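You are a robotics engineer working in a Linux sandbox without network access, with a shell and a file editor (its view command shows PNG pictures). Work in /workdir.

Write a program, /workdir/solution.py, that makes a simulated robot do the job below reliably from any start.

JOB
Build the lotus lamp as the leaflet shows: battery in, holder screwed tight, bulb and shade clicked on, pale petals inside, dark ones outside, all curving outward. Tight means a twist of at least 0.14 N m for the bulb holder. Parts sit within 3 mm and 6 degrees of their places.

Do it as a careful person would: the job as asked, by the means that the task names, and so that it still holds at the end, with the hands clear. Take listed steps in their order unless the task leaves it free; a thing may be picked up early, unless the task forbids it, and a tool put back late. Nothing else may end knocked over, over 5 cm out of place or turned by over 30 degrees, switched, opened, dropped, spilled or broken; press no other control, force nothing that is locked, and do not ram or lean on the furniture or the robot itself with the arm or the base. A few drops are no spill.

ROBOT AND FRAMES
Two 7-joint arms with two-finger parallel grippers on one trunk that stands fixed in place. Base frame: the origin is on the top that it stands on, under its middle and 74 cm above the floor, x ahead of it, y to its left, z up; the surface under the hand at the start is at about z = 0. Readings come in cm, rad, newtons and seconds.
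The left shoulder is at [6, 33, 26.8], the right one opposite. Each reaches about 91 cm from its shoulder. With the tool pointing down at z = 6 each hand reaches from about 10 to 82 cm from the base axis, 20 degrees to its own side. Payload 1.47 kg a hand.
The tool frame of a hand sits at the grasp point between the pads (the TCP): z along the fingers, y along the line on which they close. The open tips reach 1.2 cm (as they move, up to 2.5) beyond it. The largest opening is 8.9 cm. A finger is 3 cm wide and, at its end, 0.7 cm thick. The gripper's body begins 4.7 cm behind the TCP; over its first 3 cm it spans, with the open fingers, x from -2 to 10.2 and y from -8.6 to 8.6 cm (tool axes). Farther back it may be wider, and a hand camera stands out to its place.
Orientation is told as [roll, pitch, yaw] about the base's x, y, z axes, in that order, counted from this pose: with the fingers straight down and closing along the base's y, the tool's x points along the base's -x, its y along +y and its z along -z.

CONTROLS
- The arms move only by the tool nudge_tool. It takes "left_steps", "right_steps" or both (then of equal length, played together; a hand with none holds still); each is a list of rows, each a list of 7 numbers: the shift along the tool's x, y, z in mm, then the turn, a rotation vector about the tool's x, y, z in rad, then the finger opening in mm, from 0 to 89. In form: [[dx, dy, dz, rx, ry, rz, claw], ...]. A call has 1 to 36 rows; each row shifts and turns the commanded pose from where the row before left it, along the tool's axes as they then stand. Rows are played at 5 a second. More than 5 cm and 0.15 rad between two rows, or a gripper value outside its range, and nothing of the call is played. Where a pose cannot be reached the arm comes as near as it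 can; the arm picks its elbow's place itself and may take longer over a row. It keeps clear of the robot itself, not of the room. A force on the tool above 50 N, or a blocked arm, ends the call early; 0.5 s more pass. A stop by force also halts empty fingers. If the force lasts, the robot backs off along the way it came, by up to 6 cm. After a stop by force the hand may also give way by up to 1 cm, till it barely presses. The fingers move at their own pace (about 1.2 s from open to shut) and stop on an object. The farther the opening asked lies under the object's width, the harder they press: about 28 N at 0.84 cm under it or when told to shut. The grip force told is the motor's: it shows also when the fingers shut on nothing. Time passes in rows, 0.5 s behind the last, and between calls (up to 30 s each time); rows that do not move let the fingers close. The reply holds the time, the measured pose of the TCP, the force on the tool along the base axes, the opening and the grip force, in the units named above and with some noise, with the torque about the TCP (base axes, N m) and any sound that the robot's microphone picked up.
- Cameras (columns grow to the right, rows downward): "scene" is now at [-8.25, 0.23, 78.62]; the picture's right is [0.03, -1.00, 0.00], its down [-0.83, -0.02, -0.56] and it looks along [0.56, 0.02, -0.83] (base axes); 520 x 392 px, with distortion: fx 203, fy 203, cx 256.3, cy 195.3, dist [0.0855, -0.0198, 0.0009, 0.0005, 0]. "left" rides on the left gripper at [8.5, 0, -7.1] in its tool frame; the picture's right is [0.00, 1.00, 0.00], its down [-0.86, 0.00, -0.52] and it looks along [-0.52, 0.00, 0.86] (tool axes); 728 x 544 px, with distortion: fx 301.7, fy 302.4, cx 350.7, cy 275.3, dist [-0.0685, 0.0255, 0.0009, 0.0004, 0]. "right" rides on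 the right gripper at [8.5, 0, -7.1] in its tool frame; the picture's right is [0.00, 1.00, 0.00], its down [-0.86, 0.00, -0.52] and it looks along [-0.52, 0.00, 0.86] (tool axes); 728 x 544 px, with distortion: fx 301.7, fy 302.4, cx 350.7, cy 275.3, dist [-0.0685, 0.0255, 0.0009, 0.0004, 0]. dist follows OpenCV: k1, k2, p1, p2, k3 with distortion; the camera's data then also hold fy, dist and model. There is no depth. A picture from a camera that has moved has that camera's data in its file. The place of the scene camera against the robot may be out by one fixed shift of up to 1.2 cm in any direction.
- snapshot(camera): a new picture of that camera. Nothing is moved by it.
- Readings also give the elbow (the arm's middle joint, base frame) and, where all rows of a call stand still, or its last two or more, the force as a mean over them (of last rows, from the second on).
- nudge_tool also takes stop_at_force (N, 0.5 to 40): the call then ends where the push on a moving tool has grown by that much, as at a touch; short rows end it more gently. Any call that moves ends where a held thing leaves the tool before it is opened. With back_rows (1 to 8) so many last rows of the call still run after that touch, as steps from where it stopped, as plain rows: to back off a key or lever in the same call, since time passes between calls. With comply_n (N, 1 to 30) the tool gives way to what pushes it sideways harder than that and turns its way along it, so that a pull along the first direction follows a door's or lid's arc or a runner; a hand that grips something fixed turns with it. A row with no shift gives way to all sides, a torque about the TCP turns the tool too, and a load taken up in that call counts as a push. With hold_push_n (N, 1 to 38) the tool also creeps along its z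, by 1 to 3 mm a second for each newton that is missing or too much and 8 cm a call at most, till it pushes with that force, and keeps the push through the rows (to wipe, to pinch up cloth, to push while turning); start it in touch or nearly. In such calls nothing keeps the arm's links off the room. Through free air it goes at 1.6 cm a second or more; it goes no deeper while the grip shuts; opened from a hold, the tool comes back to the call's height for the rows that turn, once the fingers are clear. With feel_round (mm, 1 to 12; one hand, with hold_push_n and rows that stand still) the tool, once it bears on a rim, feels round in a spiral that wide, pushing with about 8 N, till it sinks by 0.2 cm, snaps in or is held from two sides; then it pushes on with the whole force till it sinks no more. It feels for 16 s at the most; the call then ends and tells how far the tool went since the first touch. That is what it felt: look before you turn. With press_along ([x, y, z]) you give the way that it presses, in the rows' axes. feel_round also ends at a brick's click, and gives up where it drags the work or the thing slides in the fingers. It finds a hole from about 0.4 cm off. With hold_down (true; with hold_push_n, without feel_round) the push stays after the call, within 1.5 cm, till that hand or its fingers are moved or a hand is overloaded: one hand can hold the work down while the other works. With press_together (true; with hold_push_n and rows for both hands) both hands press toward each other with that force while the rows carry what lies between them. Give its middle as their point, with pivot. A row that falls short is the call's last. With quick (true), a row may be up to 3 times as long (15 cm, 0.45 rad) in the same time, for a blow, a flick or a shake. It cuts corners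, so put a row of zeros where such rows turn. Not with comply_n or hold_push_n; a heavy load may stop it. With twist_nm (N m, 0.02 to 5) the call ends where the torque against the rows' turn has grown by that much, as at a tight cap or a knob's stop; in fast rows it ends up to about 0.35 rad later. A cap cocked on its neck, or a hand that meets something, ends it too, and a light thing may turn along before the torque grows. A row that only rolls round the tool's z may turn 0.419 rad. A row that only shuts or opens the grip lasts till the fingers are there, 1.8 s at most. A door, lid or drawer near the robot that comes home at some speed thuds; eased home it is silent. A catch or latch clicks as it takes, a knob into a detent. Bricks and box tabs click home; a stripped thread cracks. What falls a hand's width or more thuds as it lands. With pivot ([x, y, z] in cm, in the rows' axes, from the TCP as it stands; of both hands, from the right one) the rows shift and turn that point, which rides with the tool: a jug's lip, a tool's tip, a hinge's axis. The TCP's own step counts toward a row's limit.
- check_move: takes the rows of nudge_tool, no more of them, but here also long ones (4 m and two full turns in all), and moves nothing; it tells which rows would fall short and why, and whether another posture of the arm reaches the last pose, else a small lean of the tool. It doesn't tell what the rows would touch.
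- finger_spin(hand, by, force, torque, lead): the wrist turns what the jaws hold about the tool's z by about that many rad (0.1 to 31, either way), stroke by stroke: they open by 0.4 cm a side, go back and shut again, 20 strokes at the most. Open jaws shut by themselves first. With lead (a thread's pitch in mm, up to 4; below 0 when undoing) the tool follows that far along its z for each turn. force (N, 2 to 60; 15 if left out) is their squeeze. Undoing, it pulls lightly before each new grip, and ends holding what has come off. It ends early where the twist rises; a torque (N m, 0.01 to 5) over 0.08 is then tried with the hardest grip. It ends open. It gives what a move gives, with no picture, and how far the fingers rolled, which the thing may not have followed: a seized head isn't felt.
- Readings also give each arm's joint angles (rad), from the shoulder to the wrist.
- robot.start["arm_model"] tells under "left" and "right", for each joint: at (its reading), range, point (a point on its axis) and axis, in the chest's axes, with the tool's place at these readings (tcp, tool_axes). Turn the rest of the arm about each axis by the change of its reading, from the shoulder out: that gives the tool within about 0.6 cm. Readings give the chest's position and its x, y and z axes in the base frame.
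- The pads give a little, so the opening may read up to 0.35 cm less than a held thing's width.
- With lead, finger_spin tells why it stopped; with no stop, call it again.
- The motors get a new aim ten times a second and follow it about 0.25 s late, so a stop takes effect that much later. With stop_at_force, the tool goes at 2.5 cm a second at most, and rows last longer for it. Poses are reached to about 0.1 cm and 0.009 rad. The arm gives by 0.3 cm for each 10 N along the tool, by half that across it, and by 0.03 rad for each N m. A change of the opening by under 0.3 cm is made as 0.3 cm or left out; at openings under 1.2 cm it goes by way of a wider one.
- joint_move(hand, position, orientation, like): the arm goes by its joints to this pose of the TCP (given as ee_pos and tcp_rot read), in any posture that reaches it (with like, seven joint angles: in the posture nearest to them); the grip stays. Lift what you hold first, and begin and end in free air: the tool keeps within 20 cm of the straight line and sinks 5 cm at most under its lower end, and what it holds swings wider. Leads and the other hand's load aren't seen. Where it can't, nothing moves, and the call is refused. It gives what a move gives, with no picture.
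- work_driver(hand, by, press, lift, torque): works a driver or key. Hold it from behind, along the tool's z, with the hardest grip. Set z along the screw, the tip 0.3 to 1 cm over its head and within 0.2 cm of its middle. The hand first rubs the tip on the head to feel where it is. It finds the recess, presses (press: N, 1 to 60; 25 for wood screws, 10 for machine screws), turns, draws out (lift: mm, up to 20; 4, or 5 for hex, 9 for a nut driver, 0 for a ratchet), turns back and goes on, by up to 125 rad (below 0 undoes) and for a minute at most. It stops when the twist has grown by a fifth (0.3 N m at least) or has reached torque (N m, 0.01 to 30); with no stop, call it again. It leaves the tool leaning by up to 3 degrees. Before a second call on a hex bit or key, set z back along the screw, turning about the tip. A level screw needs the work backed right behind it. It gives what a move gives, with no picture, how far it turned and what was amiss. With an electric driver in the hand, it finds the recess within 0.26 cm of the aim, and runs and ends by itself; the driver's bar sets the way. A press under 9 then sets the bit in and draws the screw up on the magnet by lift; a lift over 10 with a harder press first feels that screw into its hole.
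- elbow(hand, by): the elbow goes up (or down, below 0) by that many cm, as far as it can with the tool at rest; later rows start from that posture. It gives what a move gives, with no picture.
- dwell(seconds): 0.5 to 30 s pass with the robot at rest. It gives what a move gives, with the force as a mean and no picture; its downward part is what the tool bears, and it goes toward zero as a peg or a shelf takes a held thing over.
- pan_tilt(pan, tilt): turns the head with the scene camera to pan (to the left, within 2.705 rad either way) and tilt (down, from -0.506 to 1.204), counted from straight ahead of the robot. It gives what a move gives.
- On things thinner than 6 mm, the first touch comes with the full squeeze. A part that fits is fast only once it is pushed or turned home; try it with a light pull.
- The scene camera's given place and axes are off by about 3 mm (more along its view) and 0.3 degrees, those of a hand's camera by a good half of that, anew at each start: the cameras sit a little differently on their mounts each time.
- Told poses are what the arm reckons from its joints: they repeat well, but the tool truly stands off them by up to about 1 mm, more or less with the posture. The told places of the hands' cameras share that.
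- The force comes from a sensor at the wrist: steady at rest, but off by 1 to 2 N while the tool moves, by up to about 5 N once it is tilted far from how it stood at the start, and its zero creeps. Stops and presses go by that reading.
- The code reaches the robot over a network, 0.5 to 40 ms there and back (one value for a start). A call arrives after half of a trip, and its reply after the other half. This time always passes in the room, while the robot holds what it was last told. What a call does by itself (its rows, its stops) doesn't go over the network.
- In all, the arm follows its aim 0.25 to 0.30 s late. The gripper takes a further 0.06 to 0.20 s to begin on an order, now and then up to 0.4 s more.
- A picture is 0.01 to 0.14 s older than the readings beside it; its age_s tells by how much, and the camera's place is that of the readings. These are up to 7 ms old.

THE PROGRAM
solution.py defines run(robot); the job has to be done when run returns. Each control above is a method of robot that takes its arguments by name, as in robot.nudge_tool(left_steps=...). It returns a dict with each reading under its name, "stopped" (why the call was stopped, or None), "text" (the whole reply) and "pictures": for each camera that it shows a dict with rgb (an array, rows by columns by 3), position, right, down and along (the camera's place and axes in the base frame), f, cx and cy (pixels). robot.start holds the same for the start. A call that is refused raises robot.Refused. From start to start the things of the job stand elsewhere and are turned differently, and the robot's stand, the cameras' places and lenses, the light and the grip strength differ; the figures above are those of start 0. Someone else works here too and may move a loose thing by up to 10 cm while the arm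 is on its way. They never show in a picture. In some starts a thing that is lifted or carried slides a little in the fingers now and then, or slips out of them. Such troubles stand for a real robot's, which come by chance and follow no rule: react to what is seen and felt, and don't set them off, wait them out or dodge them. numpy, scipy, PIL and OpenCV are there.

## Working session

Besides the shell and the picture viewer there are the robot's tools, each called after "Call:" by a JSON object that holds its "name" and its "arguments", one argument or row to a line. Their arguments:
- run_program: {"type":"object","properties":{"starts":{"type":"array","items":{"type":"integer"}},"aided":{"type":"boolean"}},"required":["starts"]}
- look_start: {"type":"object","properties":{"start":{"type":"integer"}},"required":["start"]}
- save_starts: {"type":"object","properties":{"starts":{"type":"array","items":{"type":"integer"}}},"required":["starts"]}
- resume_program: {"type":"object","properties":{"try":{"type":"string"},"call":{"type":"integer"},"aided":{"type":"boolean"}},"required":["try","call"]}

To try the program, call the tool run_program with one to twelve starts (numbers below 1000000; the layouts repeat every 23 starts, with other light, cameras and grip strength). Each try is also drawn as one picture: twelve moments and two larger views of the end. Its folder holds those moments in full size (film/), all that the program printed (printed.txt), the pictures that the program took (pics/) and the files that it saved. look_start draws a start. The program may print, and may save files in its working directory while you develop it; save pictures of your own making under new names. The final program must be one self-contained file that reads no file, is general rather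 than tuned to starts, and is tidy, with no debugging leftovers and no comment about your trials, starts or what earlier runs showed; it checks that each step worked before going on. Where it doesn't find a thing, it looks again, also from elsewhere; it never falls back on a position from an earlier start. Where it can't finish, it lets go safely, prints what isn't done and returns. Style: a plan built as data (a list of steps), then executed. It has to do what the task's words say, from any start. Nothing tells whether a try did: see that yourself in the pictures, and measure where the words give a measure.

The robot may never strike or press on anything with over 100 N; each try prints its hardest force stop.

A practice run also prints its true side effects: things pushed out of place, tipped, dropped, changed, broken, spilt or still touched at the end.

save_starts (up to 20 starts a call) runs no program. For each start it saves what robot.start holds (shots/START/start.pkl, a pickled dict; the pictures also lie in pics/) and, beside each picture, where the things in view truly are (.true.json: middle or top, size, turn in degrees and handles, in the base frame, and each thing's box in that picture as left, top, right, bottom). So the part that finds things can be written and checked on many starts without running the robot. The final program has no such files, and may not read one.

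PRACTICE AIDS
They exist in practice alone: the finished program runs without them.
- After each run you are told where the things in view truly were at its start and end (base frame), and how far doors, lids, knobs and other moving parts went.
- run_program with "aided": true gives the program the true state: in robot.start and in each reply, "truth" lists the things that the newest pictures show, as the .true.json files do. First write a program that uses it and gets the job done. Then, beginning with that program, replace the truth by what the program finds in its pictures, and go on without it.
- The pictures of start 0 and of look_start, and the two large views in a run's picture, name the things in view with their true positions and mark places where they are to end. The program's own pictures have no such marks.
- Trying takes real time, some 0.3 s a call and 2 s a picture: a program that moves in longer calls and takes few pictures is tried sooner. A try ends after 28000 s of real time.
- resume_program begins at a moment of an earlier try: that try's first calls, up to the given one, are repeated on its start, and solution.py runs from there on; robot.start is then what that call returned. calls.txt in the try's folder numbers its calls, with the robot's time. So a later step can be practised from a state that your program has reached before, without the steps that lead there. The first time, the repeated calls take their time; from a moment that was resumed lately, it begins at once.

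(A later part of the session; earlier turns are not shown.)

```bash
cd /workdir; cat src/40_kinds.py src/45_find.py
```

```text
# ---------------------------------------------------------------------------- parts and grasps

@dataclass(eq=False)
class Kind:
    """A kind of part and the ways to hold it."""
    name: str
    shape: Shape
    squeeze: float            # how far under the part's width the fingers are sent
    tips: np.ndarray          # where the fingertips are in the end grasp, the one that the part is fitted with
    width: float              # the part's width there
    sides: list               # other grasps: middle of the pads, closing axis (None: any), width, merit

    is_petal = property(lambda self: isinstance(self.shape, Petal))
    count = property(lambda self: 8 if self.is_petal else 1)

    def end_grasps(self, lean=0.0):
        """Tool poses in the part's frame. On a petal the tool may lean in the plane of the blade."""
        centre = self.tips @ shift(z=-1.5)
        return [centre @ turn(EY, lean) @ turn(EZ, roll) @ shift(z=1.5 - tip_reach(self.width))
                for roll in np.arange(0, 6.2, np.pi if self.is_petal else np.pi / 6)]


def round_kind(name, shape, squeeze, tips, width, sides):
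    return Kind(name, shape, squeeze, aim(-EZ, EX, tips * EZ), width, [(z * EZ, None, w, 0.0) for z, w in sides])


def petal_kind(name, shape):
    pinch, tip = (shape.section(share)[:3, 3] for share in (0.66, 1))
    sides = [(z * EZ, EX, 1.6, merit) for z, merit in ((0.4, 0.25), (-0.1, 0.1), (-0.6, -0.3))] + [(0.4 * EZ, EY, 0.8, 0.0)]
    sides += [(shape.section(share)[:3, 3], EX, 2 * shape.half_width, merit)
              for share, merit in ((0.22, -0.3), (0.33, 0.0), (0.43, 0.0), (0.6, -0.2))]
    sides += [(shape.section(share)[:3, 3], shape.section(share)[:3, 1], 0.55, 0.1) for share in (0.2, 0.4)]
    return Kind(name, shape, 0.42, aim(pinch - tip, EX, pinch), 0.55, sides)


BATTERY_KIND = round_kind('battery', BATTERY, 0.7, 1.9, 3.0, [(0.0, 3.0)])
HOLDER_KIND = round_kind('holder', HOLDER, 0.8, 1.6, 4.8, [(-0.2, 4.8)])
BULB_KIND = round_kind('bulb', BULB, 0.5, 1.9, 2.0, [(0.05, 1.6)])
SHADE_KIND = round_kind('shade', SHADE, 0.6, 4.0, 4.5, [(1.9, 4.5), (1.2, 4.5), (0.4, 4.5)])
PALE_KIND, DARK_KIND = petal_kind('pale petal', PALE), petal_kind('dark petal', DARK)
KINDS = [BATTERY_KIND, HOLDER_KIND, BULB_KIND, SHADE_KIND, PALE_KIND, DARK_KIND]


@dataclass(eq=False)
class Thing:
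    """A part, where it was last seen, and how well the pictures bore that out."""
    kind: Kind
    pose: np.ndarray
    support: float = 1.0

    points = property(lambda self: carry(self.pose, self.kind.shape.skin))
    middle = property(lambda self: carry(self.pose, self.kind.shape.middle))


@dataclass
class Grasp:
    """A tool pose on a part, and the part's pose in the tool frame there."""
    pose: np.ndarray
    hold: np.ndarray
    width: float
    by_end: bool
    opening: float = 0.0
    merit: float = 0.0


@functools.lru_cache(None)
def hand_points(width):
    return np.concatenate([lattice(*[(a, b, int((b - a) / (0.6 if high[2] > -2 else 1.5)) + 2) for a, b in zip(low, high)])
                           for low, high in hand_boxes(width)])


def second_grasps(kind, grasp):
    """The end grasps that stay clear of a hand which has this grasp on the part."""
    points = hand_points(round(grasp.width, 1))
    points = points[np.linalg.norm(points - (grasp.hold @ kind.tips)[:3, 3], axis=1) < 12]
    boxes = np.r_[hand_boxes(kind.width), hand_boxes(kind.width + 1.6)]
    return (end for end in kind.end_grasps() if box_gaps(boxes, carry(inverse(grasp.hold @ end), points)).min() > 0.1)


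def headroom(tips, width, opening, floor):
    """How far the fingertips, in this frame, are above the floor on their way from the opening to the width."""
    corners = carry(tips, [(x, side * y / 2, 0) for x in (-1.4, 0, 1.4) for side in (-1, 1) for y in (width, opening + 1.4)])
    return (corners[:, 2] - floor(corners)).min()


def closings(pose, axis):
    """Lines on which the fingers may close about a part, each with its cost."""
    if axis is None:
        across = unit(np.cross(pose[:3, 2], EZ))
        return [(spin(angle * pose[:3, 2]) @ across, 0.0) for angle in (0, 0.4, -0.4)]
    exact = pose[:3, :3] @ axis
    level = unit(exact * (1, 1, 0))
    lines = [(exact, 0.0)] + [(unit(exact + share * (level - exact)), 0.7 * share * abs(exact[2]))
                              for share in (0.5, 1) if 0.08 / share < abs(exact[2]) < 0.6 / share]
    return lines + [(spin(yaw * EZ) @ lines[-1][0], lines[-1][1] + 0.35) for yaw in (0.25, -0.25)]


def grasp_poses(thing, floor):
    """Ways to take the thing as it lies, whatever is around it: the fingertips' frame, the width, and the merit."""
    kind, pose = thing.kind, thing.pose
    upright = pose[2, 2] > (0.8 if kind.is_petal else 0.95)
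    if upright:
        for lean in (0, 0.35, -0.35) if kind.is_petal else (0,):
            ends = kind.end_grasps(lean)
            for end in ends[:len(ends) // 2]:
                yield pose @ end @ shift(z=tip_reach(kind.width)), kind.width, 1.0 - abs(lean), True
        if not kind.is_petal:
            return
    if pose[2, 2] < -0.95 and not kind.is_petal:
        for roll in np.arange(0, 3, np.pi / 6):
            yield pose @ turn(EZ, roll) @ shift(z=1.3), kind.width, 1.0, False
        return
    edges = carry(pose, kind.shape.marks)
    for spot, axis, usual, merit in kind.sides:
        for (closing, cost), tilt in itertools.product(closings(pose, axis), (0.85, -0.85) if upright else (0, 0.3, -0.3, 0.6, -0.6)):
            along = spin(tilt * closing) @ unit(closing[2] * closing - EZ)
            if along[2] > -0.62:
                continue
            axes = aim(along, np.cross(closing, along), carry(pose, spot))
            local = carry(inverse(axes), edges)
            beyond = np.maximum(np.abs(local[:, 0]), local[:, 2]) - 1.5
            local, widest = local[beyond < 0], np.ptp(local[beyond < 0.35, 1])
            low, high = local[:, 1].min(), local[:, 1].max()
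            if not -0.6 < high - low - usual < 0.4 or widest > high - low + 0.25:
                continue
            contact = max(local[np.abs(local[:, 1] - y) < 0.1, 2].mean() for y in (low, high))
            tips = axes @ shift(0, (low + high) / 2, contact)
            deepest = min(1.2, (headroom(tips, high - low, high - low + 1.1, floor) - 0.1) / -along[2])
            for bite in [bite for bite, need in ((deepest, 0.15), (0.4, 0.65)) if deepest > need]:
                yield (tips @ shift(z=bite), high - low,
                       merit - cost + min(bite, 0.8, 3 * bite - 0.7) - 1.2 * (1 + along[2]) - 0.15 * abs(tilt), False)


def rank_grasps(thing, obstacles, floor):
    """The grasps that have room, best first."""
    own, grasps = thing.points, []
    near = obstacles[np.linalg.norm(obstacles - thing.middle, axis=1) < 22]
    for tips, width, merit, by_end in grasp_poses(thing, floor):
        pose = tips @ shift(z=-tip_reach(width))
        shut, back = hand_boxes(width), inverse(pose)
        if not by_end and box_gaps(shut, carry(back, own)).min() < -0.12:
            continue
        local = carry(back, near)
        local = local[(local[:, 2] < 3.3) & (np.abs(local[:, 1]) < width / 2 + 2.8 + 4 * (local[:, 2] < -1.2))
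                      & (np.abs(local[:, 0]) < np.where(local[:, 2] < -3.9, 11.2, 2.3))]
        for flip in (np.eye(4), turn(EZ, np.pi)):
            gaps = []
            for margin in (0.7, 0.4):
                wide = hand_boxes(width + 2 * margin)
                swept = np.stack([np.minimum(shut[:, 0], wide[:, 0]), np.maximum(shut[:, 1], wide[:, 1])], 1)
                swept[:, 0, 2] = -40
                gaps.append((min(margin, box_gaps(swept, carry(flip, local)).min(initial=9)), margin))
                if gaps[-1][0] > 0.4:
                    break
            gap, margin = max(gaps)
            if gap > 0:
                hold = flip @ back @ thing.pose
                in_sight = 0.1 * np.clip(carry(hold, thing.kind.shape.middle)[0], -1, 1)
                grasps.append(Grasp(pose @ flip, hold, width, by_end, width + 2 * margin, merit + 1.6 * gap + in_sight))
    return sorted(grasps, key=lambda grasp: -grasp.merit)


# ---------------------------------------------------------------------------- finding parts

CHANNELS = NAMES + ['vein', 'bright']


class Volume:
    """For each small cell of a block of space, how much it looks like each material in the views."""

    CELL = 0.34

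    def __init__(self, views, low, high):
        self.low, self.size = np.r_[low, 0], np.r_[np.ceil(np.subtract(high, low) / self.CELL), 23].astype(int)
        total = np.zeros((*self.size, len(CHANNELS) + 1), np.float32)
        for view in views:
            maps = self.maps(view)
            first, last = (np.clip((view.place[:2] + span - low) / self.CELL, 0, self.size[:2]).astype(int)
                           for span in (-27, 27))
            if (last > first).all():
                cells = np.stack(np.mgrid[first[0]:last[0], first[1]:last[1], :1], -1)[:, :, 0] * self.CELL + self.low
                weight = np.float32(np.linalg.norm(cells - view.place, axis=-1, keepdims=True) / 30) ** -4
                for k in range(self.size[2]):
                    pixels = view.project(cells + k * self.CELL * EZ)
                    values = np.concatenate([sample(part, pixels) for part in maps], -1)
                    total[first[0]:last[0], first[1]:last[1], k] += weight * values
        self.cover = total[:, :, 6, -1] / 255
        self.cells = np.zeros((*self.size, len(CHANNELS)), np.uint8)
        for k in range(self.size[2]):
            self.cells[:, :, k] = 255 * total[:, :, k, :-1] / np.maximum(total[:, :, k, -1:], 60)

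    @staticmethod
    def maps(view):
        """The view's likeness to each channel, and where it is free, in stacks of at most four."""
        colours = view.colours()
        purple = cv2.GaussianBlur(colours[..., 0], (0, 0), 0.8)
        size = int(1.4 * view.lens[0, 0] / max(view.place[2], 12)) | 1
        filled = cv2.morphologyEx(purple, cv2.MORPH_CLOSE, cv2.getStructuringElement(cv2.MORPH_ELLIPSE, (size, size)))
        vein = np.clip(2.5 * (filled - purple) / np.maximum(filled, 0.3) - 0.15, 0, 1) * (filled > 0.35) * (purple > -0.05)
        light = cv2.GaussianBlur(colours[..., 2], (0, 0), 1.5)
        light -= cv2.morphologyEx(light, cv2.MORPH_OPEN, np.ones((4 * size + 1,) * 2))
        bright = likeness(colours, 'steel') * np.clip(6 * light - 0.3, 0, 1)
        layers = [likeness(colours, name) for name in NAMES] + [vein, bright, np.ones_like(vein)]
        layers = [np.uint8(255 * layer * view.free) for layer in layers]
        return [np.dstack(layers[i:i + 4]) for i in range(0, len(layers), 4)]

    def score(self, pattern, axes, origins):
        """How well the pattern fits, for turns and places that broadcast against each other."""
        offsets = (axes @ pattern.points.T).swapaxes(-1, -2)
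        index = np.float32((origins - self.low) / self.CELL + 0.5)[..., None, :] + np.float32(offsets / self.CELL)
        index = np.clip(index.astype(np.int32), 0, self.size - 1)
        return self.cells[index[..., 0], index[..., 1], index[..., 2], pattern.channels] @ pattern.weights / 255


class Pattern:
    """What a kind of part looks like in a volume when it rests in a certain way.

    Each group is a channel, a weight and points in the part's frame.
    """

    def __init__(self, kind, axes, centre, groups, tilts):
        self.kind, self.rest, self.tilts = kind, frame(axes) @ shift(*-centre), tilts
        self.points = carry(self.rest, np.concatenate([points for *_, points in groups]))
        self.channels = np.concatenate([[CHANNELS.index(name)] * len(points) for name, _, points in groups])
        self.weights = np.float32(np.concatenate([[weight / len(points)] * len(points) for _, weight, points in groups]))
        self.height = -carry(self.rest, kind.shape.points)[:, 2].min()
        self.yaws = np.arange(0, 6.28, 0.175) if any(tilts) else np.zeros(1)

    def seeds(self, volume, count):
        """The best distinct poses on a coarse grid."""
        key = ndimage.maximum_filter(volume.cells[..., self.channels[0]].max(2), 5 - 4 * self.kind.is_petal)
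        spots = 2 * volume.CELL * np.argwhere(key[::2, ::2] > 90) + volume.low[:2]
        if not len(spots):
            return []
        origins = np.concatenate([np.c_[spots, np.full(len(spots), self.height + z)] for z in (0.2, 0.9, 1.7, 2.6)])
        turns = spin(self.yaws[:, None] * EZ)
        scores = np.array([volume.score(self, axes, origins) for axes in turns])
        poses = []
        while len(poses) < count and scores.max() > 0.3:
            i, j = np.unravel_index(scores.argmax(), scores.shape)
            poses.append(frame(turns[i], origins[j]))
            near = np.linalg.norm((origins - origins[j])[:, :2], axis=1) < 2.2
            scores[np.ix_(np.cos(self.yaws - self.yaws[i]) > 0.8, near)] = 0
        return poses

    def climb(self, volume, pose, chance):
        """Improves a seed by drawing poses about it and moving toward the best of them."""
        spread = np.array([0.35, 0.35, 0.5, *self.tilts, 0.09 * any(self.tilts)])
        mean, sigma = np.zeros(6), spread
        for _ in range(9):
            draws = mean + sigma * chance.standard_normal((160, 6))
            scores = volume.score(self, pose[:3, :3] @ spin(draws[:, 3:]), pose[:3, 3] + draws[:, :3])
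            best = np.argsort(-scores)[:20]
            mean, sigma = draws[best].mean(0), 0.45 * sigma + 0.6 * draws[best].std(0)
        pose = frame(pose[:3, :3] @ spin(mean[3:]), pose[:3, 3] + mean[:3])
        return Thing(self.kind, pose @ self.rest, float(scores[best].mean()))


def petal_patterns(kind):
    shape = kind.shape

    def blade(shares, across, beyond=0.0):
        widths = shape.half_width * np.interp(shares, shape.STATIONS, shape.WIDTHS)
        return [shape.section(share)[:3, 3] + x * (width + beyond) * EX for share, width in zip(shares, widths) for x in across]

    sides = blade(np.linspace(0.06, 0.9, 11), (-0.8, 0.8)) + blade(np.linspace(0.15, 0.75, 5), (-0.5, 0.5))
    groups = [(shape.material, 0.7, sides + blade([0.96], [0])),
              (shape.material, -0.45, blade(np.linspace(0.06, 1, 11), (-1, 1), 0.4) + blade([1.06], [0])),
              ('vein', 0.5, blade(np.linspace(0.4, 0.8, 9), [0])), ('vein', -0.3, sides[22:]),
              ('tab', 0.4, lattice((-0.5, 0.5, 2), (0, 0, 1), (0.3, 2.1, 4))),
              ('tab', -0.25, np.r_[lattice((-1.25, 1.25, 2), (0, 0, 1), (0.2, 1.8, 3)), [(0, 0, -0.5)]])]
    chord = shape.section(1)[:3, 3]
    return [Pattern(kind, spin(np.pi / 2 * EY) @ aim(chord, side * EY)[:3, :3].T, shape.section(0.45)[:3, 3], groups, (0.2, 0.1))
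            for side in (-1, 1)]


def round_patterns(kind, key):
    """Patterns of a round part that lies, stands or stands on its head; key is its most telling material."""
    shape, patterns = kind.shape, []
    for tilt in (np.pi / 2,) if shape is BULB else (np.pi / 2, 0, np.pi):
        axes = spin(tilt * EY)
        up = shape.normals @ axes[2]
        rim = (np.abs(up) < 0.25) & (np.linalg.norm(shape.normals, axis=1) > 0.5)
        groups = []
        for name in [key] + [name for name in NAMES if name != key]:
            faces, weight = (shape.materials == NAMES.index(name)) & (up > -0.05), 0.8 if name == key else 0.4
            if faces.any():
                channel = 'bright' if name == 'white' else name
                groups.append((channel, weight, shape.centres[faces] - 0.1 * shape.normals[faces]))
                groups.append((channel, -0.7 * weight, (shape.centres + 0.7 * shape.normals)[rim]))
        patterns.append(Pattern(kind, axes, shape.middle, groups, (0, 0.06 * np.sin(tilt).round())))
    return patterns


PATTERNS = (petal_patterns(PALE_KIND) + petal_patterns(DARK_KIND) + round_patterns(BATTERY_KIND, 'blue')
            + round_patterns(HOLDER_KIND, 'black') + round_patterns(BULB_KIND, 'flame') + round_patterns(SHADE_KIND, 'white'))


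def best_views(views, thing, count=4):
    """The nearest views that show the thing."""
    points = thing.points[::5]
    shown = [np.mean(sample(view.free, view.project(points))) for view in views]
    order = np.argsort([np.linalg.norm(view.place - thing.middle) / (share + 1e-3) for view, share in zip(views, shown)])
    return [views[i] for i in order if shown[i] > 0.3][:count]


def filled(thing, views):
    """The share of the thing that the views show, and how much of that has its materials' colours."""
    fits, area = [np.zeros(5)], 1
    for view in views:
        image = paint(view, thing.kind.shape, thing.pose)[0][::2, ::2]
        rows, columns = np.nonzero(image * view.free[::2, ::2])
        fits.append(likeness(view.colours(2.0 * np.c_[columns, rows]), image[rows, columns] - 1))
        area += np.count_nonzero(image)
    fits = np.concatenate(fits)
    return len(fits) / area, float(fits.mean())


def settle(thing, views, reaches=(7, 5, 3, 2, 2), play=(1.5, 0.4)):
    """The thing, moved onto its outline in the views."""
    place, tilt, roll = play[0], play[1], play[1]
    if not thing.kind.is_petal:
        tilt, roll = 0.02 if abs(thing.pose[2, 2]) > 0.98 else tilt, 0.01
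    return Thing(thing.kind, *refine(thing.kind.shape, thing.pose, views, reaches, (place, place, place, tilt, tilt, roll)))


def fit_in_hand(thing, views, play):
    """The thing, moved onto its outline in views that are placed in the tool frame.

    Round parts stay midway between the pads, and all but the bulging bulb stay parallel to them.
    """
    shape, pose, (place, tilt) = thing.kind.shape, thing.pose, play
    play = (place, place, place, tilt, tilt, tilt)
    if not thing.kind.is_petal:
        rocks = shape is BULB
        along = pose[:3, 2] * (1, rocks, 1)
        pose = aim(along, np.cross(EY, along), thing.middle * (1, 0, 1)) @ shift(*-shape.middle)
        play = (place, 0.02, place, tilt if rocks else 0.005, tilt, 0.005)
    fits = [Thing(thing.kind, *refine(shape, pose, views, (12, 8, 5, 3, 2, 2) if place > 0.2 else (4, 3, 2), play))]
    pads, across = shift(z=1.6), pose[:3, 0] * np.sign(pose[1, 0])
    if thing.kind.is_petal and 0.7 < across[1] < 0.99:
        squared = pads @ frame(spin(np.cross(across, EY))) @ inverse(pads) @ pose
        fits.append(Thing(thing.kind, *refine(shape, squared, views, (12, 8, 5, 3, 2, 2), play)))
    best = strongest(fits) if strongest(fits).support > fits[0].support + 0.03 else fits[0]
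    if best.support < 0.5 and place > 0.2:
        slips = [pads @ turn(EY, angle) @ inverse(pads) for angle in (-0.5, -0.3, -0.15, 0.15, 0.3, 0.5)]
        slips += [shift(x, 0, z) for x, z in ((0.9, 0), (-0.9, 0), (0, 0.9), (0, -0.9))]
        slid = strongest([Thing(thing.kind, *refine(shape, slip @ pose, views, (14, 8, 5, 3, 2, 2), play)) for slip in slips])
        best = slid if slid.support > best.support + 0.1 else best
    return best


def overlap(a, b):
    """The share of a that lies under or over b, and by how much b is higher there."""
    ours, theirs = a.points, b.points
    gap, nearest = cKDTree(theirs[:, :2]).query(ours[:, :2], distance_upper_bound=0.4)
    near = np.isfinite(gap)
    return near.mean(), np.mean(theirs[nearest[near], 2] - ours[near, 2]) if near.any() else 0.0


def covering(thing, others):
    """The things that lie on this one."""
    pairs = [(other, *overlap(thing, other)) for other in others
             if other is not thing and np.linalg.norm((other.middle - thing.middle)[:2]) < 13]
    return [other for other, share, rise in pairs if share > 0.02 and 0 < rise < 4]


def standing_petals(views, board):
    """The petals that stand in the stands."""
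    found = []
    for stand, kind, angle in itertools.product(STANDS, (PALE_KIND, DARK_KIND), (0, np.pi)):
        thing = Thing(kind, board @ stand @ turn(EZ, angle) @ shift(z=-1.95))
        near = best_views(views, thing, 5)
        if len(near) > 1 and filled(thing, near)[1] > 0.62:
            fit = settle(thing, near, (5, 3, 2, 2), (0.2, 0.06))
            if fit.support > 0.42 and filled(fit, near)[1] > 0.7:
                found.append(fit)
    return found


def plausible(thing, board):
    """Whether the thing rests above the table and before the leaflet."""
    points = carry(inverse(board), thing.points)
    x, y, z = points.T
    in_leaflet = (x + 15.2 + 0.577 * z < -0.8) & (np.abs(y) < 21)
    return (z - np.minimum(floor_height(points), 0)).min() > -0.7 and not in_leaflet.any()


def alike(a, b):
    """Whether two things are guesses at the same part."""
    parallel = not a.kind.is_petal or abs(a.pose[:3, 2] @ b.pose[:3, 2]) > 0.7
    return a.kind is b.kind and parallel and np.linalg.norm(a.middle - b.middle) < 2


def turned_over(thing):
    """The pose that the thing is easily mistaken for: a petal on its other face, a round part end for end."""
    shape = thing.kind.shape
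    centre, axis = (shape.skin.mean(0), shape.section(1)[:3, 3] - 0.8 * EZ) if thing.kind.is_petal else (shape.middle, EX)
    return Thing(thing.kind, thing.pose @ shift(*centre) @ turn(unit(axis), np.pi) @ shift(*-centre), thing.support)


def print_upright(view, pose):
    """How clearly the "3.7 V" on a battery in this pose reads upright; below zero if it stands on its head."""
    angle, z = np.meshgrid(np.radians(np.arange(0, 480, 2)), np.linspace(2.5, 0.9, 30))
    outward = np.stack([np.cos(angle), np.sin(angle), 0 * angle], -1)
    band = carry(pose, 1.52 * outward + z[..., None] * EZ)
    shown = np.sum(unit(view.place - band) * (outward @ pose[:3, :3].T), -1) > 0.3
    shown &= view.sees(band.reshape(-1, 3)).reshape(shown.shape)
    red = np.log(sample(view.rgb, view.project(band))[..., 0] + np.float32(15))
    ink = shown * np.clip(2 * (red - cv2.morphologyEx(red, cv2.MORPH_OPEN, np.ones((7, 7)))) - 0.2, 0, 1)
    ink = np.maximum(ink - np.median(ink, 0), 0)
    strokes = [[(2, 2), (6, 1), (10, 3), (9, 7), (5, 8), (10, 10), (10, 13), (6, 15), (2, 14)], [(15, 14), (15, 15)],
               [(20, 1), (30, 1), (24, 15)], [(36, 1), (42, 15), (48, 1)]]
    text = cv2.polylines(np.zeros((17, 51), np.float32), [np.int32(stroke) for stroke in strokes], False, 1, 2)
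    up, down = (cv2.matchTemplate(ink, turned_text, cv2.TM_CCORR).max() for turned_text in (text, text[::-1, ::-1].copy()))
    return (up - down) / text.sum()


def strongest(things):
    return max(things, key=lambda thing: thing.support)


def confirm(guesses, views, board):
    """The best fit from these guesses at one part; None if the views don't bear it out."""
    near = best_views(views, guesses[0])
    share, fill = filled(guesses[0], near)
    if len(near) < 2 or share < 0.25 or fill < 0.4:
        return None
    fits = [settle(guess, near) for guess in guesses]
    doubtful = [strongest(fits)] if guesses[0].kind.is_petal else [fit for fit in fits if abs(fit.pose[2, 2]) < 0.5]
    fits += [settle(turned_over(fit), near, (12, 8, 5, 3, 2, 2)) for fit in doubtful]
    fit = settle(strongest(fits), near, (5, 3, 2))
    good = fit.support > (0.42 if fit.kind.is_petal else 0.3) and filled(fit, near)[1] > (0.58 if fit.kind.is_petal else 0.5)
    if fit.kind is BATTERY_KIND and fit.pose[2, 2] < -0.9:
        fit = turned_over(fit)
    return fit if good and plausible(fit, board) else None


def guess(kind, volume, least):
    """Poses in which the volume looks like a part of this kind, best first."""
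    chance = np.random.default_rng(0)
    guesses = [pattern.climb(volume, seed, chance) for pattern in PATTERNS if pattern.kind is kind
               for seed in pattern.seeds(volume, 12 if kind.is_petal else 5)]
    return sorted((thing for thing in guesses if thing.support > least), key=lambda thing: -thing.support)


def detect(views, board, corners, wanted, fitted, known):
    """The loose parts that the views show between two corners, up to the number wanted of each kind.

    The known parts are tried as guesses too. Petals that others cover are found in a second round.
    """
    views = [view.behind([thing for thing in fitted if thing.kind.shape not in (BATTERY, HOLDER)]) for view in views]
    found = standing_petals(views, board)
    views = [view.behind(found) for view in views]
    for least in (0.9, 0.3):
        kinds = [kind for kind in KINDS[::-1] if sum(thing.kind is kind for thing in found) < wanted[kind]]
        volume = kinds and Volume(views, *corners)
        for kind in kinds:
            guesses = guess(kind, volume, least if kind.is_petal else 0.3) + [thing for thing in known if thing.kind is kind]
            guesses, fits = [thing for thing in guesses if plausible(thing, board)], []
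            while guesses:
                rivals = [thing for thing in guesses if alike(thing, guesses[0])]
                guesses = [thing for thing in guesses if thing not in rivals]
                fit = confirm([thing for i, thing in enumerate(rivals) if i < 3 or thing in known], views, board)
                if fit and kind.is_petal:
                    views = [view.behind([fit]) for view in views]
                fits += [fit] if fit else []
            found += fits if kind.is_petal or not fits else [strongest(fits)]
    return found
```

```bash
cd /workdir; cat src/50_bench.py
```

```text
# ---------------------------------------------------------------------------- what is on the table

class Bench:
    """What is known of the table: the lamp's base, the loose parts and the parts that are fitted."""

    def __init__(self, body):
        self.body, self.arms = body, list(body.arms.values())
        self.base, self.loose, self.fitted = None, [], []
        self.surveyed, self.fresh = False, False      # fresh: nothing was touched since the last stock was taken

    def arm_for(self, spot):
        return self.body.arms['left' if spot[1] > 0 else 'right']

    def floor(self, points):
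        """The height of the board or the table under the points."""
        x, y, _ = carry(inverse(self.base), points).T
        return np.where((x > -15.8) & (x < 19.7) & (np.abs(y) < 41.3), BOARD_TOP, 0.0)

    def solids(self, without=None):
        """Points on all that stands or lies on the table."""
        things = [thing.points for thing in self.loose + self.fitted if thing is not without]
        return np.concatenate([carry(self.base, FIXTURES)] + things)

    def update(self):
        """Tells the arms what to keep clear of."""
        blanket = lattice((28, 66, 20), (-48, 48, 49), (3.5, 0, 1))
        if not self.surveyed:
            blanket[np.abs(blanket[:, 1] - self.base[1, 3]) > 17, 2] = 13
        self.body.obstacles = cKDTree(np.r_[self.solids(), blanket])
        self.body.corner = carry(self.base, ROOM_CORNER)
        self.body.board = carry(self.base, BOARD)

    def keep_high(self):
        """Keeps the arms high up and their elbows in, while nothing is known of the room."""
        self.body.obstacles = cKDTree(lattice((10, 66, 29), (-48, 48, 49), (16, 0, 1)))
        self.body.corner = np.array([-16, -54, 1.0])

    def locate(self):
        """Finds the lamp's base and, by looking at it, how each hand camera sits and how it renders colours."""
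        pictures = self.body.robot.start['pictures']
        base = find_base([View(pictures[arm.name]) for arm in self.arms])
        for y in (8, -8, 22, -22):
            if base is None:
                self.keep_high()
                arm = self.arm_for((0, y))
                view = arm.watch((45, y, 40), (45, y, 0))
                base = view and find_base([view])
        if base is None:
            raise Trouble("the lamp's base is not to be seen")
        self.base = base
        self.update()
        bases, top = [], carry(self.base, SOCKET_TOP * EZ)
        for arm in self.arms:
            arm.other.rest()
            views = [arm.watch(top + 20 * EZ - 5 * heading(angle), top, [angle + np.pi / 2])
                     for angle in arm.side * np.array([1.6, np.pi, -1.6])]
            base, arm.mount = calibrate(self.base, [view for view in views if view])
            bases.append(base)
        self.base = blend(*bases, 0.5)
        for arm, base in zip(self.arms, bases):
            arm.offset = (self.base - base)[:3, 3]
            arm.target = shift(*arm.offset) @ arm.target

    def follow_base(self, view):
        """Corrects the base's place, since the board creeps when a part is pressed home."""
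        view = view.behind(self.fitted)
        if len(RIMS.edges(view, RIMS, self.base)[0]) > 40:
            base, support = fit_base(self.base, [view], 0.2)
            if support < 0.6:
                guesses = [shift(x, y) @ self.base for x, y, _ in lattice((-0.6, 0.6, 4), (-0.6, 0.6, 4), (0, 0, 1))]
                far, clearer = max((fit_base(guess, [view], 0.2) for guess in guesses), key=lambda fit: fit[1])
                base, support = (far, clearer) if clearer > support + 0.1 else (base, support)
            if support > 0.45:
                for thing in self.fitted:
                    thing.pose = base @ inverse(self.base) @ thing.pose
                self.base = base

    def take_stock(self, views, centre, span, margin):
        """Notes the loose parts that the views show within the span about the centre.

        Those that were known near the rim of that field, or outside of it, are kept.
        """
        def inside(thing):
            return (np.abs(thing.middle[:2] - centre) < np.subtract(span, margin)).all()

        kept = [thing for thing in self.loose if not inside(thing)]
        placed = kept + self.fitted + [arm.held for arm in self.arms if arm.held]
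        wanted = {kind: kind.count - sum(thing.kind is kind for thing in placed) for kind in KINDS}
        found = detect([view for view in views if view], self.base, (centre - span, centre + span), wanted, self.fitted,
                       [thing for thing in self.loose if inside(thing)])
        self.loose = found + [thing for thing in kept if not any(alike(thing, other) for other in found)]
        self.fresh = self.surveyed = True
        self.update()

    def survey(self, height=30, aside=0):
        """Looks over the whole board and its surroundings, from above."""
        views = []
        for arm in self.arms[::-1]:
            arm.other.rest()
            rows = ((-7, (9, 25, 39)), (3, (33, 17, 0)), (13, (9, 25, 39)))
            for x, y in [(x, y + aside) for x, columns in rows for y in columns if y or arm.side < 0]:
                eye, spot = carry(self.base, [(x, arm.side * y, height), (1.3 * x - 1, arm.side * y, 0)])
                views.append(arm.watch(eye, spot, (-2.2, -np.pi / 2, -0.9)))
        self.take_stock(views, self.base[:2, 3] + (-1, 0), np.array([26, 55 + aside]), 0)

    def search(self, spot):
        """Looks afresh at the surroundings of the spot."""
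        arm = self.arm_for(spot)
        arm = arm.other if arm.held else arm
        arm.other.rest()
        middle = np.r_[np.clip(spot[:2] - self.base[:2, 3], (-8, -42), (12, 42)) + self.base[:2, 3], 0]
        views = [arm.watch(middle + (x, y, 31), (spot[0] + x / 2, spot[1] + y / 2, 0))
                 for x, y in ((-5, -7), (5, -7), (5, 7), (-5, 7))]
        self.take_stock(views, spot[:2], np.array([19, 19]), 8)

    def release(self, arm):
        """Opens the hand a little and returns the part, which is then loose."""
        thing = Thing(arm.held.kind, arm.pose @ arm.held.pose)
        self.loose.append(thing)
        self.fresh, arm.held = False, None
        arm.grip(arm.width + 1.2)
        self.update()
        return thing

    def before(self, view, thing):
        """The view without the tall parts that stand before the thing."""
        top, distance = thing.points[:, 2].max(), np.linalg.norm(thing.middle - view.place)
        return view.behind([other for other in self.loose + self.fitted if other is not thing
                            and other.points[:, 2].max() > top + 1
                            and np.linalg.norm(other.points - view.place, axis=1).min() < distance - 1])

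    def surprising(self, view, spot):
        """Whether the view shows a petal near the spot that isn't known to be there."""
        ground = spot + lattice((-7, 7, 29), (-7, 7, 29), (0, 0, 1))
        x, y, _ = carry(inverse(self.base), ground).T
        pixels = view.project(ground)
        purple = (view.colours(pixels)[:, 0] > 0.35) & (sample(view.behind(self.loose + self.fitted).free, pixels) > 0)
        purple &= (np.abs(y) < 51) & ((x > -16) | (np.abs(y) > 27))
        return ndimage.binary_erosion(purple.reshape(29, 29), np.ones((3, 3))).sum() > 3
```

```bash
cd /workdir; cat src/60_hands.py
```

```text
# ---------------------------------------------------------------------------- getting a part in hand

class Fetcher:
    """Gets parts off the table and into the grasp that they are fitted with."""

    def __init__(self, bench):
        self.bench, self.failures = bench, []

    def fetch(self, home):
        """Returns the arm that holds a part by its end, of the kind that belongs in this place."""
        kind = home.kind
        arm = next((arm for arm in self.bench.arms if arm.held), None)
        if arm and arm.held.kind is not kind:
            self.put_down(arm)
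            arm = None
        if not arm:
            self.make_way(home)
            arm = self.pick_one(home)
        if not arm.grasp.by_end:
            arm = self.hand_over(arm)
        if kind is BATTERY_KIND and self.upside_down(arm):
            arm.held = turned_over(arm.held)
            arm.grasp = Grasp(arm.grasp.pose, arm.held.pose, kind.width, False)
            arm = self.hand_over(arm)
        return arm

    def upside_down(self, arm):
        """Whether the battery's print shows that it is held by its foot."""
        sign = print_upright(arm.look(), arm.pose @ arm.held.pose)
        for angle in (np.pi / 2, 0, np.pi):
            if abs(sign) < 0.05:
                sign += print_upright(self.show(arm, [angle])[-1], arm.pose @ arm.held.pose)
        return sign < -0.03

    def show(self, arm, angles=(0, np.pi, 0.5, -0.5, 2.6, -2.6)):
        """Has both cameras see how the part sits in the hand, turned by one of the angles; returns the views."""
        arm.other.rest()
        spot = self.bench.base @ shift(0, 12 * arm.side, 20)
        arm.choose([[spot @ turn(EZ, arm.side * angle) @ inverse(arm.held.pose)] for angle in angles])
        middle, views = carry(arm.pose, arm.held.middle), [arm.look()]
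        for x, y in ((0, 19), (9, 16), (-9, 16)):
            if len(views) < 2:
                view = arm.other.watch(middle + (x, -y * arm.side, 9), middle, (0, np.pi))
                views += [view] if view else []
        arm.measure(views)
        return views

    def make_way(self, home):
        """Sets aside the loose parts of other kinds that lie where a part is to be fitted."""
        column = cKDTree(home.points[:, :2])
        for thing in list(self.bench.loose):
            high = thing.points[thing.points[:, 2] > 4.2, :2]
            if thing.kind is not home.kind and thing in self.bench.loose and column.query(high)[0].min(initial=9) < 0.5:
                choice = self.choose([thing])
                if choice:
                    self.put_down(self.pick(*choice))

    def pick_one(self, home):
        """Picks up the handiest part for this place; what is in the way of them all is first set aside."""
        bench, kind = self.bench, home.kind

        def uncovered(group):
            return [thing for thing in group if not covering(thing, bench.loose)]

        for _ in range(4):
            things = [thing for thing in bench.loose if thing.kind is kind]
            if not things:
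                raise Missing(f'no {kind.name} is to be seen')
            covers = [cover for thing in things for cover in covering(thing, bench.loose)]
            covers += [upper for cover in covers for upper in covering(cover, bench.loose)]
            neighbours = [other for other in bench.loose for thing in things
                          if other is not thing and cKDTree(thing.points).query(other.points)[0].min() < 2.5]
            choices = ((self.choose(group, place), place) for group, place in (
                (uncovered(things), home), (uncovered(covers), None), (uncovered(neighbours), None),
                (uncovered(things), None), (things, home), (covers, None), (things, None)))
            choice, place = next((entry for entry in choices if entry[0]), (None, None))
            if not choice:
                break
            if place:
                return self.pick(*choice)
            self.put_down(self.pick(*choice))
        raise Missing(f'no {kind.name} can be grasped')

    def choose(self, things, home=None):
        """The best arm, thing, grasp and path, to fit the thing at its home or just to move it; None if there is none.

        Things near the lamp go first, before it grows over them.
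        """
        bench, scored, fitting = self.bench, [], dict.fromkeys(self.bench.arms, 0.0)
        for arm in bench.arms if home else ():
            ends = [home.pose @ place @ end for place in (shift(), shift(0, 2.5, 6)) for end in home.kind.end_grasps()]
            fitting[arm] = arm.postures(ends)[1].min(1).reshape(2, -1).max(0).min()
        for rank, thing in enumerate(sorted(set(things), key=lambda thing: np.linalg.norm((thing.middle - bench.base[:3, 3])[:2]))):
            grasps = rank_grasps(thing, bench.solids(thing), bench.floor)
            grasps = [grasp for grasp in grasps[:30] + grasps[30::max(1, len(grasps) // 60)]
                      if grasp.by_end or not home or next(second_grasps(thing.kind, grasp), None) is not None]
            cover = sum(overlap(thing, other)[0] for other in covering(thing, bench.loose))
            for arm in bench.arms:
                if grasps and arm.side * thing.middle[1] > -22:
                    for grasp, strain in zip(grasps, arm.postures([grasp.pose for grasp in grasps])[1].min(1)):
                        misses = sum(apart(grasp.pose, pose)[0] < 1.5 for pose in self.failures)
                        cost = 0.4 * (strain + fitting[arm if grasp.by_end else arm.other]) + 0.6 * misses + 6 * cover
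                        cost += 0.05 * rank - 0.01 * min(arm.side * thing.middle[1], 10)
                        scored += [(grasp.merit - cost, arm, thing, grasp)] if np.isfinite(cost) else []
            scored.sort(key=lambda entry: -entry[0])
            if scored and scored[0][0] > 1.2:
                choice = self.first_in_reach(scored)
                if choice:
                    return choice
                scored = []
        return self.first_in_reach(scored)

    def first_in_reach(self, scored):
        for _, arm, thing, grasp in scored[:6] + scored[6:80:5]:
            arm.other.rest()
            for path in self.approaches(grasp):
                if arm.way(path[0], path[1:]) is not None:
                    return arm, thing, grasp, path
        return None

    def approaches(self, grasp):
        """Paths into the grasp that begin where the open hand is clear of everything.

        The first is straight; the second leans away from the robot, which spares the elbow when the part is near.
        """
        solids, centre = self.bench.solids(), shift(*grasp.pose[:3, 3])
        solids = solids[(solids[:, 2] > 5) & (np.linalg.norm(solids - grasp.pose[:3, 3], axis=1) < 35)]
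        for lean in (0, 0.35) if grasp.pose[0, 3] < 36 else (0,):
            poses = [centre @ turn(EY, lean) @ inverse(centre) @ grasp.pose @ shift(z=-back) for back in (11, 14, 17)]
            clear = (pose for pose in poses if box_gaps(hand_boxes(FULL_OPEN), carry(inverse(pose), solids)).min(initial=9) > 1.5)
            yield [next(clear, poses[-1]), grasp.pose @ shift(z=-4.5), grasp.pose]

    def pick(self, arm, thing, grasp, path):
        """Takes the thing, looking at it twice on the way down, and lifts it."""
        bench, hold, views = self.bench, grasp.hold, []
        arm.travel(path, FULL_OPEN)
        for reaches in ((12, 8, 5, 3, 2, 2), (7, 5, 3, 2, 2)):
            if views:
                arm.grip(grasp.opening)
                self.approach(arm, thing.pose @ inverse(hold) @ shift(z=-4.5), thing)
            view = arm.look()
            views.append(bench.before(view, thing))
            seen = settle(thing, views, reaches, (0.4, 0.1))
            if seen.support < 0.3 or filled(seen, views[-1:])[1] < 0.5 or np.linalg.norm(seen.middle - thing.middle) > 1.3:
                self.failures.append(grasp.pose)
                raise Changed(f'the {thing.kind.name} is not where it was', thing.middle)
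            thing.pose = seen.pose
            if len(views) == 1 and not bench.fresh and bench.surprising(view, thing.middle):
                raise Changed(f'something has come to lie near the {thing.kind.name}', thing.middle)
        goal = thing.pose @ inverse(hold)
        room = headroom(goal @ shift(z=tip_reach(grasp.width)), grasp.width, grasp.opening, bench.floor)
        goal = shift(z=np.clip(0.05 - room, 0, 0.3)) @ goal
        bench.fresh = False
        arm.slide(goal @ shift(z=-3.5), must=True)
        short = arm.feel(goal, 4)
        if short > 0.7 or not self.squeeze(arm, thing.kind, grasp.width):
            self.failures.append(grasp.pose)
            raise Changed(f'the {thing.kind.name} was missed', thing.middle)
        hold = inverse(arm.pose) @ thing.pose if short else hold
        bench.loose.remove(thing)
        bench.update()
        arm.held, arm.grasp = Thing(thing.kind, hold), grasp
        lifted = shift(z=3.5 if thing.pose[2, 2] > 0.8 else 2) @ arm.target
        if arm.slide(lifted, step=0.5, stop_at_force=12):
            self.failures.append(grasp.pose)
            raise Changed(f'the {thing.kind.name} is stuck', bench.release(arm).middle)
        arm.slide(lifted @ shift(z=-3), shift(z=1) @ path[0])
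        arm.check()
        return arm

    @staticmethod
    def approach(arm, goal, thing):
        if arm.ease(goal, 3):
            raise Changed(f'something is in the way to the {thing.kind.name}', thing.middle)

    @staticmethod
    def squeeze(arm, kind, width):
        """Shuts the fingers on a part of this width, no harder than it bears; whether they hold it."""
        arm.grip(max(width - kind.squeeze, 0.15))
        if arm.grip_force < 6 and width > 1:
            arm.grip(arm.opening - 0.31)
        return arm.holds and -0.55 < arm.width - width < 0.45

    def hand_over(self, giver):
        """Passes the part to the other hand, which takes it by its end."""
        taker, kind = giver.other, giver.held.kind
        taker.rest()
        ends = self.hold_out(giver, list(second_grasps(kind, giver.grasp)))
        view = giver.look()
        giver.measure([view])
        goals = [giver.pose @ giver.held.pose @ end for end in ends]
        best = next((i for i, goal in enumerate(goals) if taker.travel([goal @ shift(z=-7), goal], kind.width + 1.6)), None)
        if best is None:
            raise Trouble(f'the {taker.name} hand finds no way to the {kind.name}')
        giver.measure([view, taker.look()])
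        part = giver.pose @ giver.held.pose
        goal = part @ ends[best]
        taker.slide(goal @ shift(z=-4.3), must=True)
        if taker.feel(goal, 4, 0.6) > 1.0 or not self.squeeze(taker, kind, kind.width):
            raise Trouble(f'the {taker.name} hand missed the {kind.name}')
        giver.grip(giver.grasp.width + 1.5)
        taker.held, taker.grasp = Thing(kind, inverse(taker.pose) @ part), Grasp(goal, inverse(ends[best]), kind.width, True)
        giver.held = None
        giver.slide(giver.target @ shift(z=-3))
        giver.slide(giver.target @ shift(z=-5), opening=FULL_OPEN)
        taker.measure([giver.look(), taker.look()])
        giver.rest()
        return taker

    def hold_out(self, giver, ends):
        """Holds the part out to the other hand, and returns that hand's end grasps, the handiest first."""
        hold, kind = giver.held.pose, giver.held.kind
        if not ends:
            raise Trouble(f'the {kind.name} is not held so that it can be passed on')
        tips = hold @ kind.tips
        offer = inverse(aim(-tips[:3, 2], (-0.2, 0, 1), tips[:3, 3]))
        head_on = tips[2, 2] < -0.8
        options = list(itertools.product((12, 0) if head_on else (17, 12), (0.08, 0.25) if head_on else (0.55, 0.8), (0, 0.6, -0.6)))
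        poses = [aim((0, -giver.side * np.cos(rise), np.sin(rise)), -EZ, carry(self.bench.base, (0, giver.side * y, 22)))
                 @ turn(EZ, roll) @ offer for y, rise, roll in options]
        costs = giver.other.postures([pose @ hold @ end for pose in poses for end in ends])[1].min(1).reshape(len(poses), -1)
        costs += [0 if kind.is_petal else 8 * abs((hold @ end)[1, 1]) for end in ends]
        best = giver.choose([[pose] for pose in poses], costs.min(1) + [abs(roll) - 0.1 * y for y, _, roll in options], 8)
        if best is None:
            raise Trouble(f'the hands find no place to pass the {kind.name}')
        return [ends[i] for i in np.argsort(costs[best])[:4]]

    def put_down(self, arm):
        """Lays the part on a free spot of the board."""
        bench, thing = self.bench, arm.held
        level = frame(arm.grasp.pose[:3, :3])
        if arm.grasp.by_end:
            level = frame(FINGERS_DOWN) @ turn(EX, 0.8 * np.sign(thing.pose[1, 1]) * thing.kind.is_petal)
        fingers = lattice((-1.5, 1.5, 3), (-arm.width / 2 - 2, arm.width / 2 + 2, 9), (tip_reach(arm.width), 0, 1))
        solids = bench.solids()
        taken = cKDTree(solids[:, :2])
        spots = carry(bench.base, lattice((-10, 16, 14), (-40, 40, 41), (BOARD_TOP, 0, 1)))
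        goals, costs = [], []
        for yaw in np.arange(0, 6.2, np.pi / 6):
            pose = turn(EZ, yaw) @ level
            points = carry(pose, np.r_[thing.points[::4], fingers])
            origin = np.r_[carry(pose, thing.middle)[:2], points[:, 2].min()]
            placed = spots[:, None] + points - origin
            room = taken.query(placed[..., :2], distance_upper_bound=3)[0].min(1).clip(max=3)
            room -= 3 * (bench.floor(placed.reshape(-1, 3)).reshape(len(spots), -1).min(1) < BOARD_TOP)
            from_lamp = np.linalg.norm(spots - bench.base[:3, 3], axis=1)
            cost = 0.03 * np.linalg.norm(spots - arm.pose[:3, 3], axis=1) - 3 * room - 0.4 * from_lamp.clip(max=21)
            for i in np.argsort(cost)[:2]:
                goals.append(shift(*spots[i] - origin) @ pose)
                costs.append(cost[i])
        arm.other.rest()
        best = arm.choose([[shift(z=12) @ goal, goal] for goal in goals], np.array(costs), 12)
        if best is None:
            raise Trouble(f'there is no place to put the {thing.kind.name} down')
        arm.slide(shift(z=4) @ goals[best])
        arm.feel(goals[best], 3)
        spot = bench.release(arm).middle
        arm.slide(arm.target @ shift(z=-6), shift(z=6) @ arm.target @ shift(z=-6))
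        bench.search(spot)
```

```bash
cd /workdir; cat src/70_plan.py
```

```text
# ---------------------------------------------------------------------------- the plan

@dataclass(eq=False)
class Step:
    """One part to fit. Heights are counted from its seat."""
    title: str
    kind: Kind
    seat: np.ndarray          # the part's pose when it is home, in the frame of the lamp's base
    rim: float                # the height at which it meets its place
    rest: float               # the height down to which it is lowered
    finish: str               # what is then done to it
    standoff: float = 0.0     # how far outside of its place it comes down, to pass the parts that are there


PLAN = [Step('battery in', BATTERY_KIND, shift(z=2.9), 2.3, 0.6, 'drop_in'),
        Step('holder screwed tight', HOLDER_KIND, shift(z=4.05), 2.3, 0.64, 'screw'),
        Step('bulb clicked on', BULB_KIND, shift(z=7.15), 0.8, 0.1, 'click'),
        Step('shade clicked on', SHADE_KIND, shift(z=7.0), 1.0, 0.1, 'click')]
PLAN += [Step(f'{kind.name} in socket {k + 1}', kind, SOCKETS[kind.shape][k] @ shift(z=-1.78), 1.78, 0.0, 'leave', standoff)
         for kind, standoff in ((PALE_KIND, 0.0), (DARK_KIND, 2.0)) for k in (0, 2, 4, 6, 1, 3, 5, 7)]

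ATTEMPTS = 9
TIGHT = 0.2                   # N m
LIGHT, FIRM = 3, 28           # N


class Builder:
    """Carries out the plan's steps and checks each."""

    def __init__(self, robot):
        self.body = Body(robot)
        self.bench = Bench(self.body)
        self.fetcher = Fetcher(self.bench)
        self.done = {}

    def carry_out(self, step):
        """Tries the step until it has worked; whether it has."""
        trouble = None
        for attempt in range(ATTEMPTS):
            try:
                if trouble:
                    self.recover(trouble, attempt)
                arm = self.fetcher.fetch(Thing(step.kind, self.bench.base @ step.seat))
                self.lower(arm, step, self.bring(arm, step))
                self.note_fitted(step, getattr(self, step.finish)(arm, step))
                return True
            except Trouble as error:
                trouble = error
                print(f'{step.title}: {trouble}')
        return False

    def note_fitted(self, step, thing):
        self.bench.loose.remove(thing)
        thing.pose = self.bench.base @ step.seat
        self.bench.fitted.append(thing)
        self.bench.update()
        self.done[step] = thing

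    def stand_back(self):
        """Takes the hands back from what they are at, and returns the spots where a part was lost."""
        spots = []
        for arm in self.bench.arms:
            arm.target = arm.pose
            if arm.held and not arm.holds:
                arm.held = None
                spots.append(arm.pose[:3, 3])
        for arm in sorted(self.bench.arms, key=lambda arm: bool(arm.held)):
            if not arm.held and arm.holds:
                arm.grip(arm.width + 1.2)
            if arm.room(arm.joints[None])[0] < 1.5:
                arm.ease(arm.pose @ shift(z=-8))
        return spots

    def recover(self, trouble, attempt):
        """Gets the hands clear and finds out afresh what the trouble has put in doubt."""
        for spot in self.stand_back() + ([trouble.spot] if isinstance(trouble, Changed) else []):
            self.bench.search(spot)
        if isinstance(trouble, Missing):
            self.bench.survey(30 + 3 * (attempt % 2), 2 * attempt - 2)
        for arm in self.bench.arms:
            if arm.held and attempt % 3 == 0:
                self.fetcher.put_down(arm)
            elif arm.held and arm.grasp.by_end:
                self.fetcher.show(arm)

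    def tool_over(self, arm, seat, height, standoff=0.0):
        return self.bench.base @ seat @ shift(0, standoff, height) @ inverse(arm.held.pose)

    def bring(self, arm, step):
        """Carries the part to just over its place; returns the seat, turned as suits the arm."""
        bench = self.bench
        seats = [step.seat @ turn(EZ, angle) for angle in ([0] if step.kind.is_petal else np.arange(0, 6.2, 0.5))]
        top = max([thing.points[:, 2].max() for thing in bench.fitted] + [6])
        heights = [top + 2 - step.seat[2, 3]] + [8, 5.5] * (step.standoff > 0)
        options = list(itertools.product(heights, seats))
        for least in (0.42, 0.25, 0.15):
            arm.other.rest()
            paths = [[self.tool_over(arm, seat, height, step.standoff), self.tool_over(arm, seat, 0)] for height, seat in options]
            best = arm.choose(paths, [-0.2 * height for height, _ in options])
            if best is None:
                raise Trouble(f'the {arm.name} hand finds no way to the lamp')
            seat, near = options[best][1], step.rim + 1.2
            if arm.steady(arm.look(), least):
                arm.slide(self.tool_over(arm, seat, near, step.standoff), self.tool_over(arm, seat, near), step=2, must=True)
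                view = arm.look()
                if arm.steady(view, least):
                    bench.follow_base(view.behind([Thing(step.kind, arm.pose @ arm.held.pose)]))
                    return seat
                arm.slide(self.tool_over(arm, seat, near, step.standoff), paths[best][0], step=2, must=True)
            self.fetcher.show(arm)
        raise Trouble(f'the {step.kind.name} keeps sliding in the fingers')

    def lower(self, arm, step, seat):
        """Lets the part down into its place, feeling round for it if it lands on the rim."""
        def too_high():
            arm.check()
            return (inverse(self.bench.base @ seat) @ arm.pose @ arm.held.pose)[2, 3] > step.rest + 0.4

        arm.ease(self.tool_over(arm, seat, step.rim + 0.9))
        arm.slide(self.tool_over(arm, seat, step.rim + 0.5))
        arm.bear(self.tool_over(arm, seat, step.rest - 0.45), LIGHT)
        if too_high():
            arm.feel_round()
        if too_high():
            self.lift_out(arm, step, seat, 'does not go in')

    def lift_out(self, arm, step, seat, fault):
        """Gives up this attempt, with the part in hand and clear of the lamp."""
        arm.ease(shift(z=step.rim + 1.2) @ arm.target, 0.7)
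        above = self.tool_over(arm, seat, step.rim + 1.2, step.standoff)
        arm.slide(above, shift(z=9) @ above, step=2)
        raise Trouble(f'the {step.kind.name} {fault}')

    def look_back(self, arm, thing):
        """Takes the open hand back from the part, and returns its view of it."""
        arm.ease(arm.target @ shift(z=-5))
        arm.slide(shift(z=4) @ arm.target, opening=FULL_OPEN)
        view = arm.look()
        self.bench.follow_base(view.behind([thing]))
        return view

    def touch(self, arm, step, force):
        """Presses the part with the shut fingertips, and returns how far above its seat it then is."""
        top = self.bench.base @ step.seat @ shift(z=step.kind.shape.points[:, 2].max())
        on_top = aim(-EZ, arm.pose[:3, 0], top[:3, 3]) @ shift(z=-tip_reach(0))
        arm.slide(shift(z=step.rim + 1.2) @ on_top, step=1.5, must=True)
        arm.grip(0)
        arm.bear(shift(z=-0.8) @ on_top, force, straight=force > LIGHT)
        height = arm.pose[2, 3] - on_top[2, 3]
        arm.slide(shift(z=1) @ on_top, step=0.4)
        arm.slide(shift(z=step.rim + 3) @ on_top)
        arm.grip(step.kind.width + 2)
        return height

    def take_back(self, arm, step, thing, height, fault):
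        """Takes a part that isn't fitted as it should be off its place again."""
        if height > -0.5:
            thing.pose = aim(EZ, -arm.pose[:3, 0], (self.bench.base @ step.seat)[:3, 3] + max(height, 0) * EZ)
            goal = thing.pose @ min(step.kind.end_grasps(), key=lambda end: apart(thing.pose @ end, arm.pose)[1])
            arm.feel(goal, 4)
            if step.kind is HOLDER_KIND:
                self.spin(arm, -1)
            if self.fetcher.squeeze(arm, step.kind, step.kind.width):
                self.bench.loose.remove(thing)
                arm.held = Thing(step.kind, inverse(goal) @ thing.pose)
                self.lift_out(arm, step, inverse(self.bench.base) @ thing.pose, fault)
        raise Changed(f'the {step.kind.name} {fault}', thing.middle)

    def spin(self, arm, way):
        """Turns the holder on until it is tight, or off until it is free; whether it came to that."""
        replies = (self.body.call('finger_spin', hand=arm.name, by=11 * way, force=25, lead=2 * way,
                                  torque=TIGHT if way > 0 else 3 * TIGHT) for _ in range(4))
        ended = any('torque asked' in str(reply['stopped']) if way > 0 else arm.grip_force > 5 for reply in replies)
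        arm.target, arm.opening = arm.pose, arm.width
        return ended

    def drop_in(self, arm, step):
        thing = self.bench.release(arm)
        self.look_back(arm, thing)
        height = self.touch(arm, step, LIGHT)
        if abs(height) > 0.3:
            self.take_back(arm, step, thing, height, 'is not at its height')
        return thing

    def screw(self, arm, step):
        thing = self.bench.release(arm)
        tight = self.spin(arm, 1)
        self.look_back(arm, thing)
        height = self.touch(arm, step, LIGHT)
        if abs(height) > 0.3 or not tight:
            self.take_back(arm, step, thing, height, 'does not come tight at its height')
        return thing

    def click(self, arm, step):
        thing, snaps = self.bench.release(arm), self.body.snaps
        self.look_back(arm, thing)
        for _ in range(3):
            height = self.touch(arm, step, FIRM)
            if self.body.snaps > snaps:
                return thing
            if abs(height) > 0.4:
                break
        self.take_back(arm, step, thing, height, 'does not click')

    def leave(self, arm, step):
        thing = self.bench.release(arm)
        if not self.in_place(step, [self.look_back(arm, thing)]):
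            raise Changed(f'the {step.kind.name} does not stand in its socket', thing.middle)
        return thing

    def in_place(self, step, views):
        home = Thing(step.kind, self.bench.base @ step.seat)
        seen = settle(home, views, (10, 6, 4, 2, 2), (0.2, 0.05))
        return seen.support > 0.25 and filled(seen, views)[1] > 0.5 and np.linalg.norm(seen.middle - home.middle) < 0.8

    def stand_down(self):
        """Leaves the hands empty and clear of the lamp."""
        self.stand_back()
        for arm in self.bench.arms:
            if arm.held:
                self.fetcher.put_down(arm)
            arm.rest()


def run(robot):
    builder = Builder(robot)
    try:
        builder.bench.locate()
        builder.bench.survey()
        for step in PLAN:
            if step not in builder.done and not builder.carry_out(step):
                break
        builder.stand_down()
    except Trouble as trouble:
        print(trouble)
    left = [step.title for step in PLAN if step not in builder.done]
    print(f'Not done: {", ".join(left)}.' if left else 'The lamp is built.')
```

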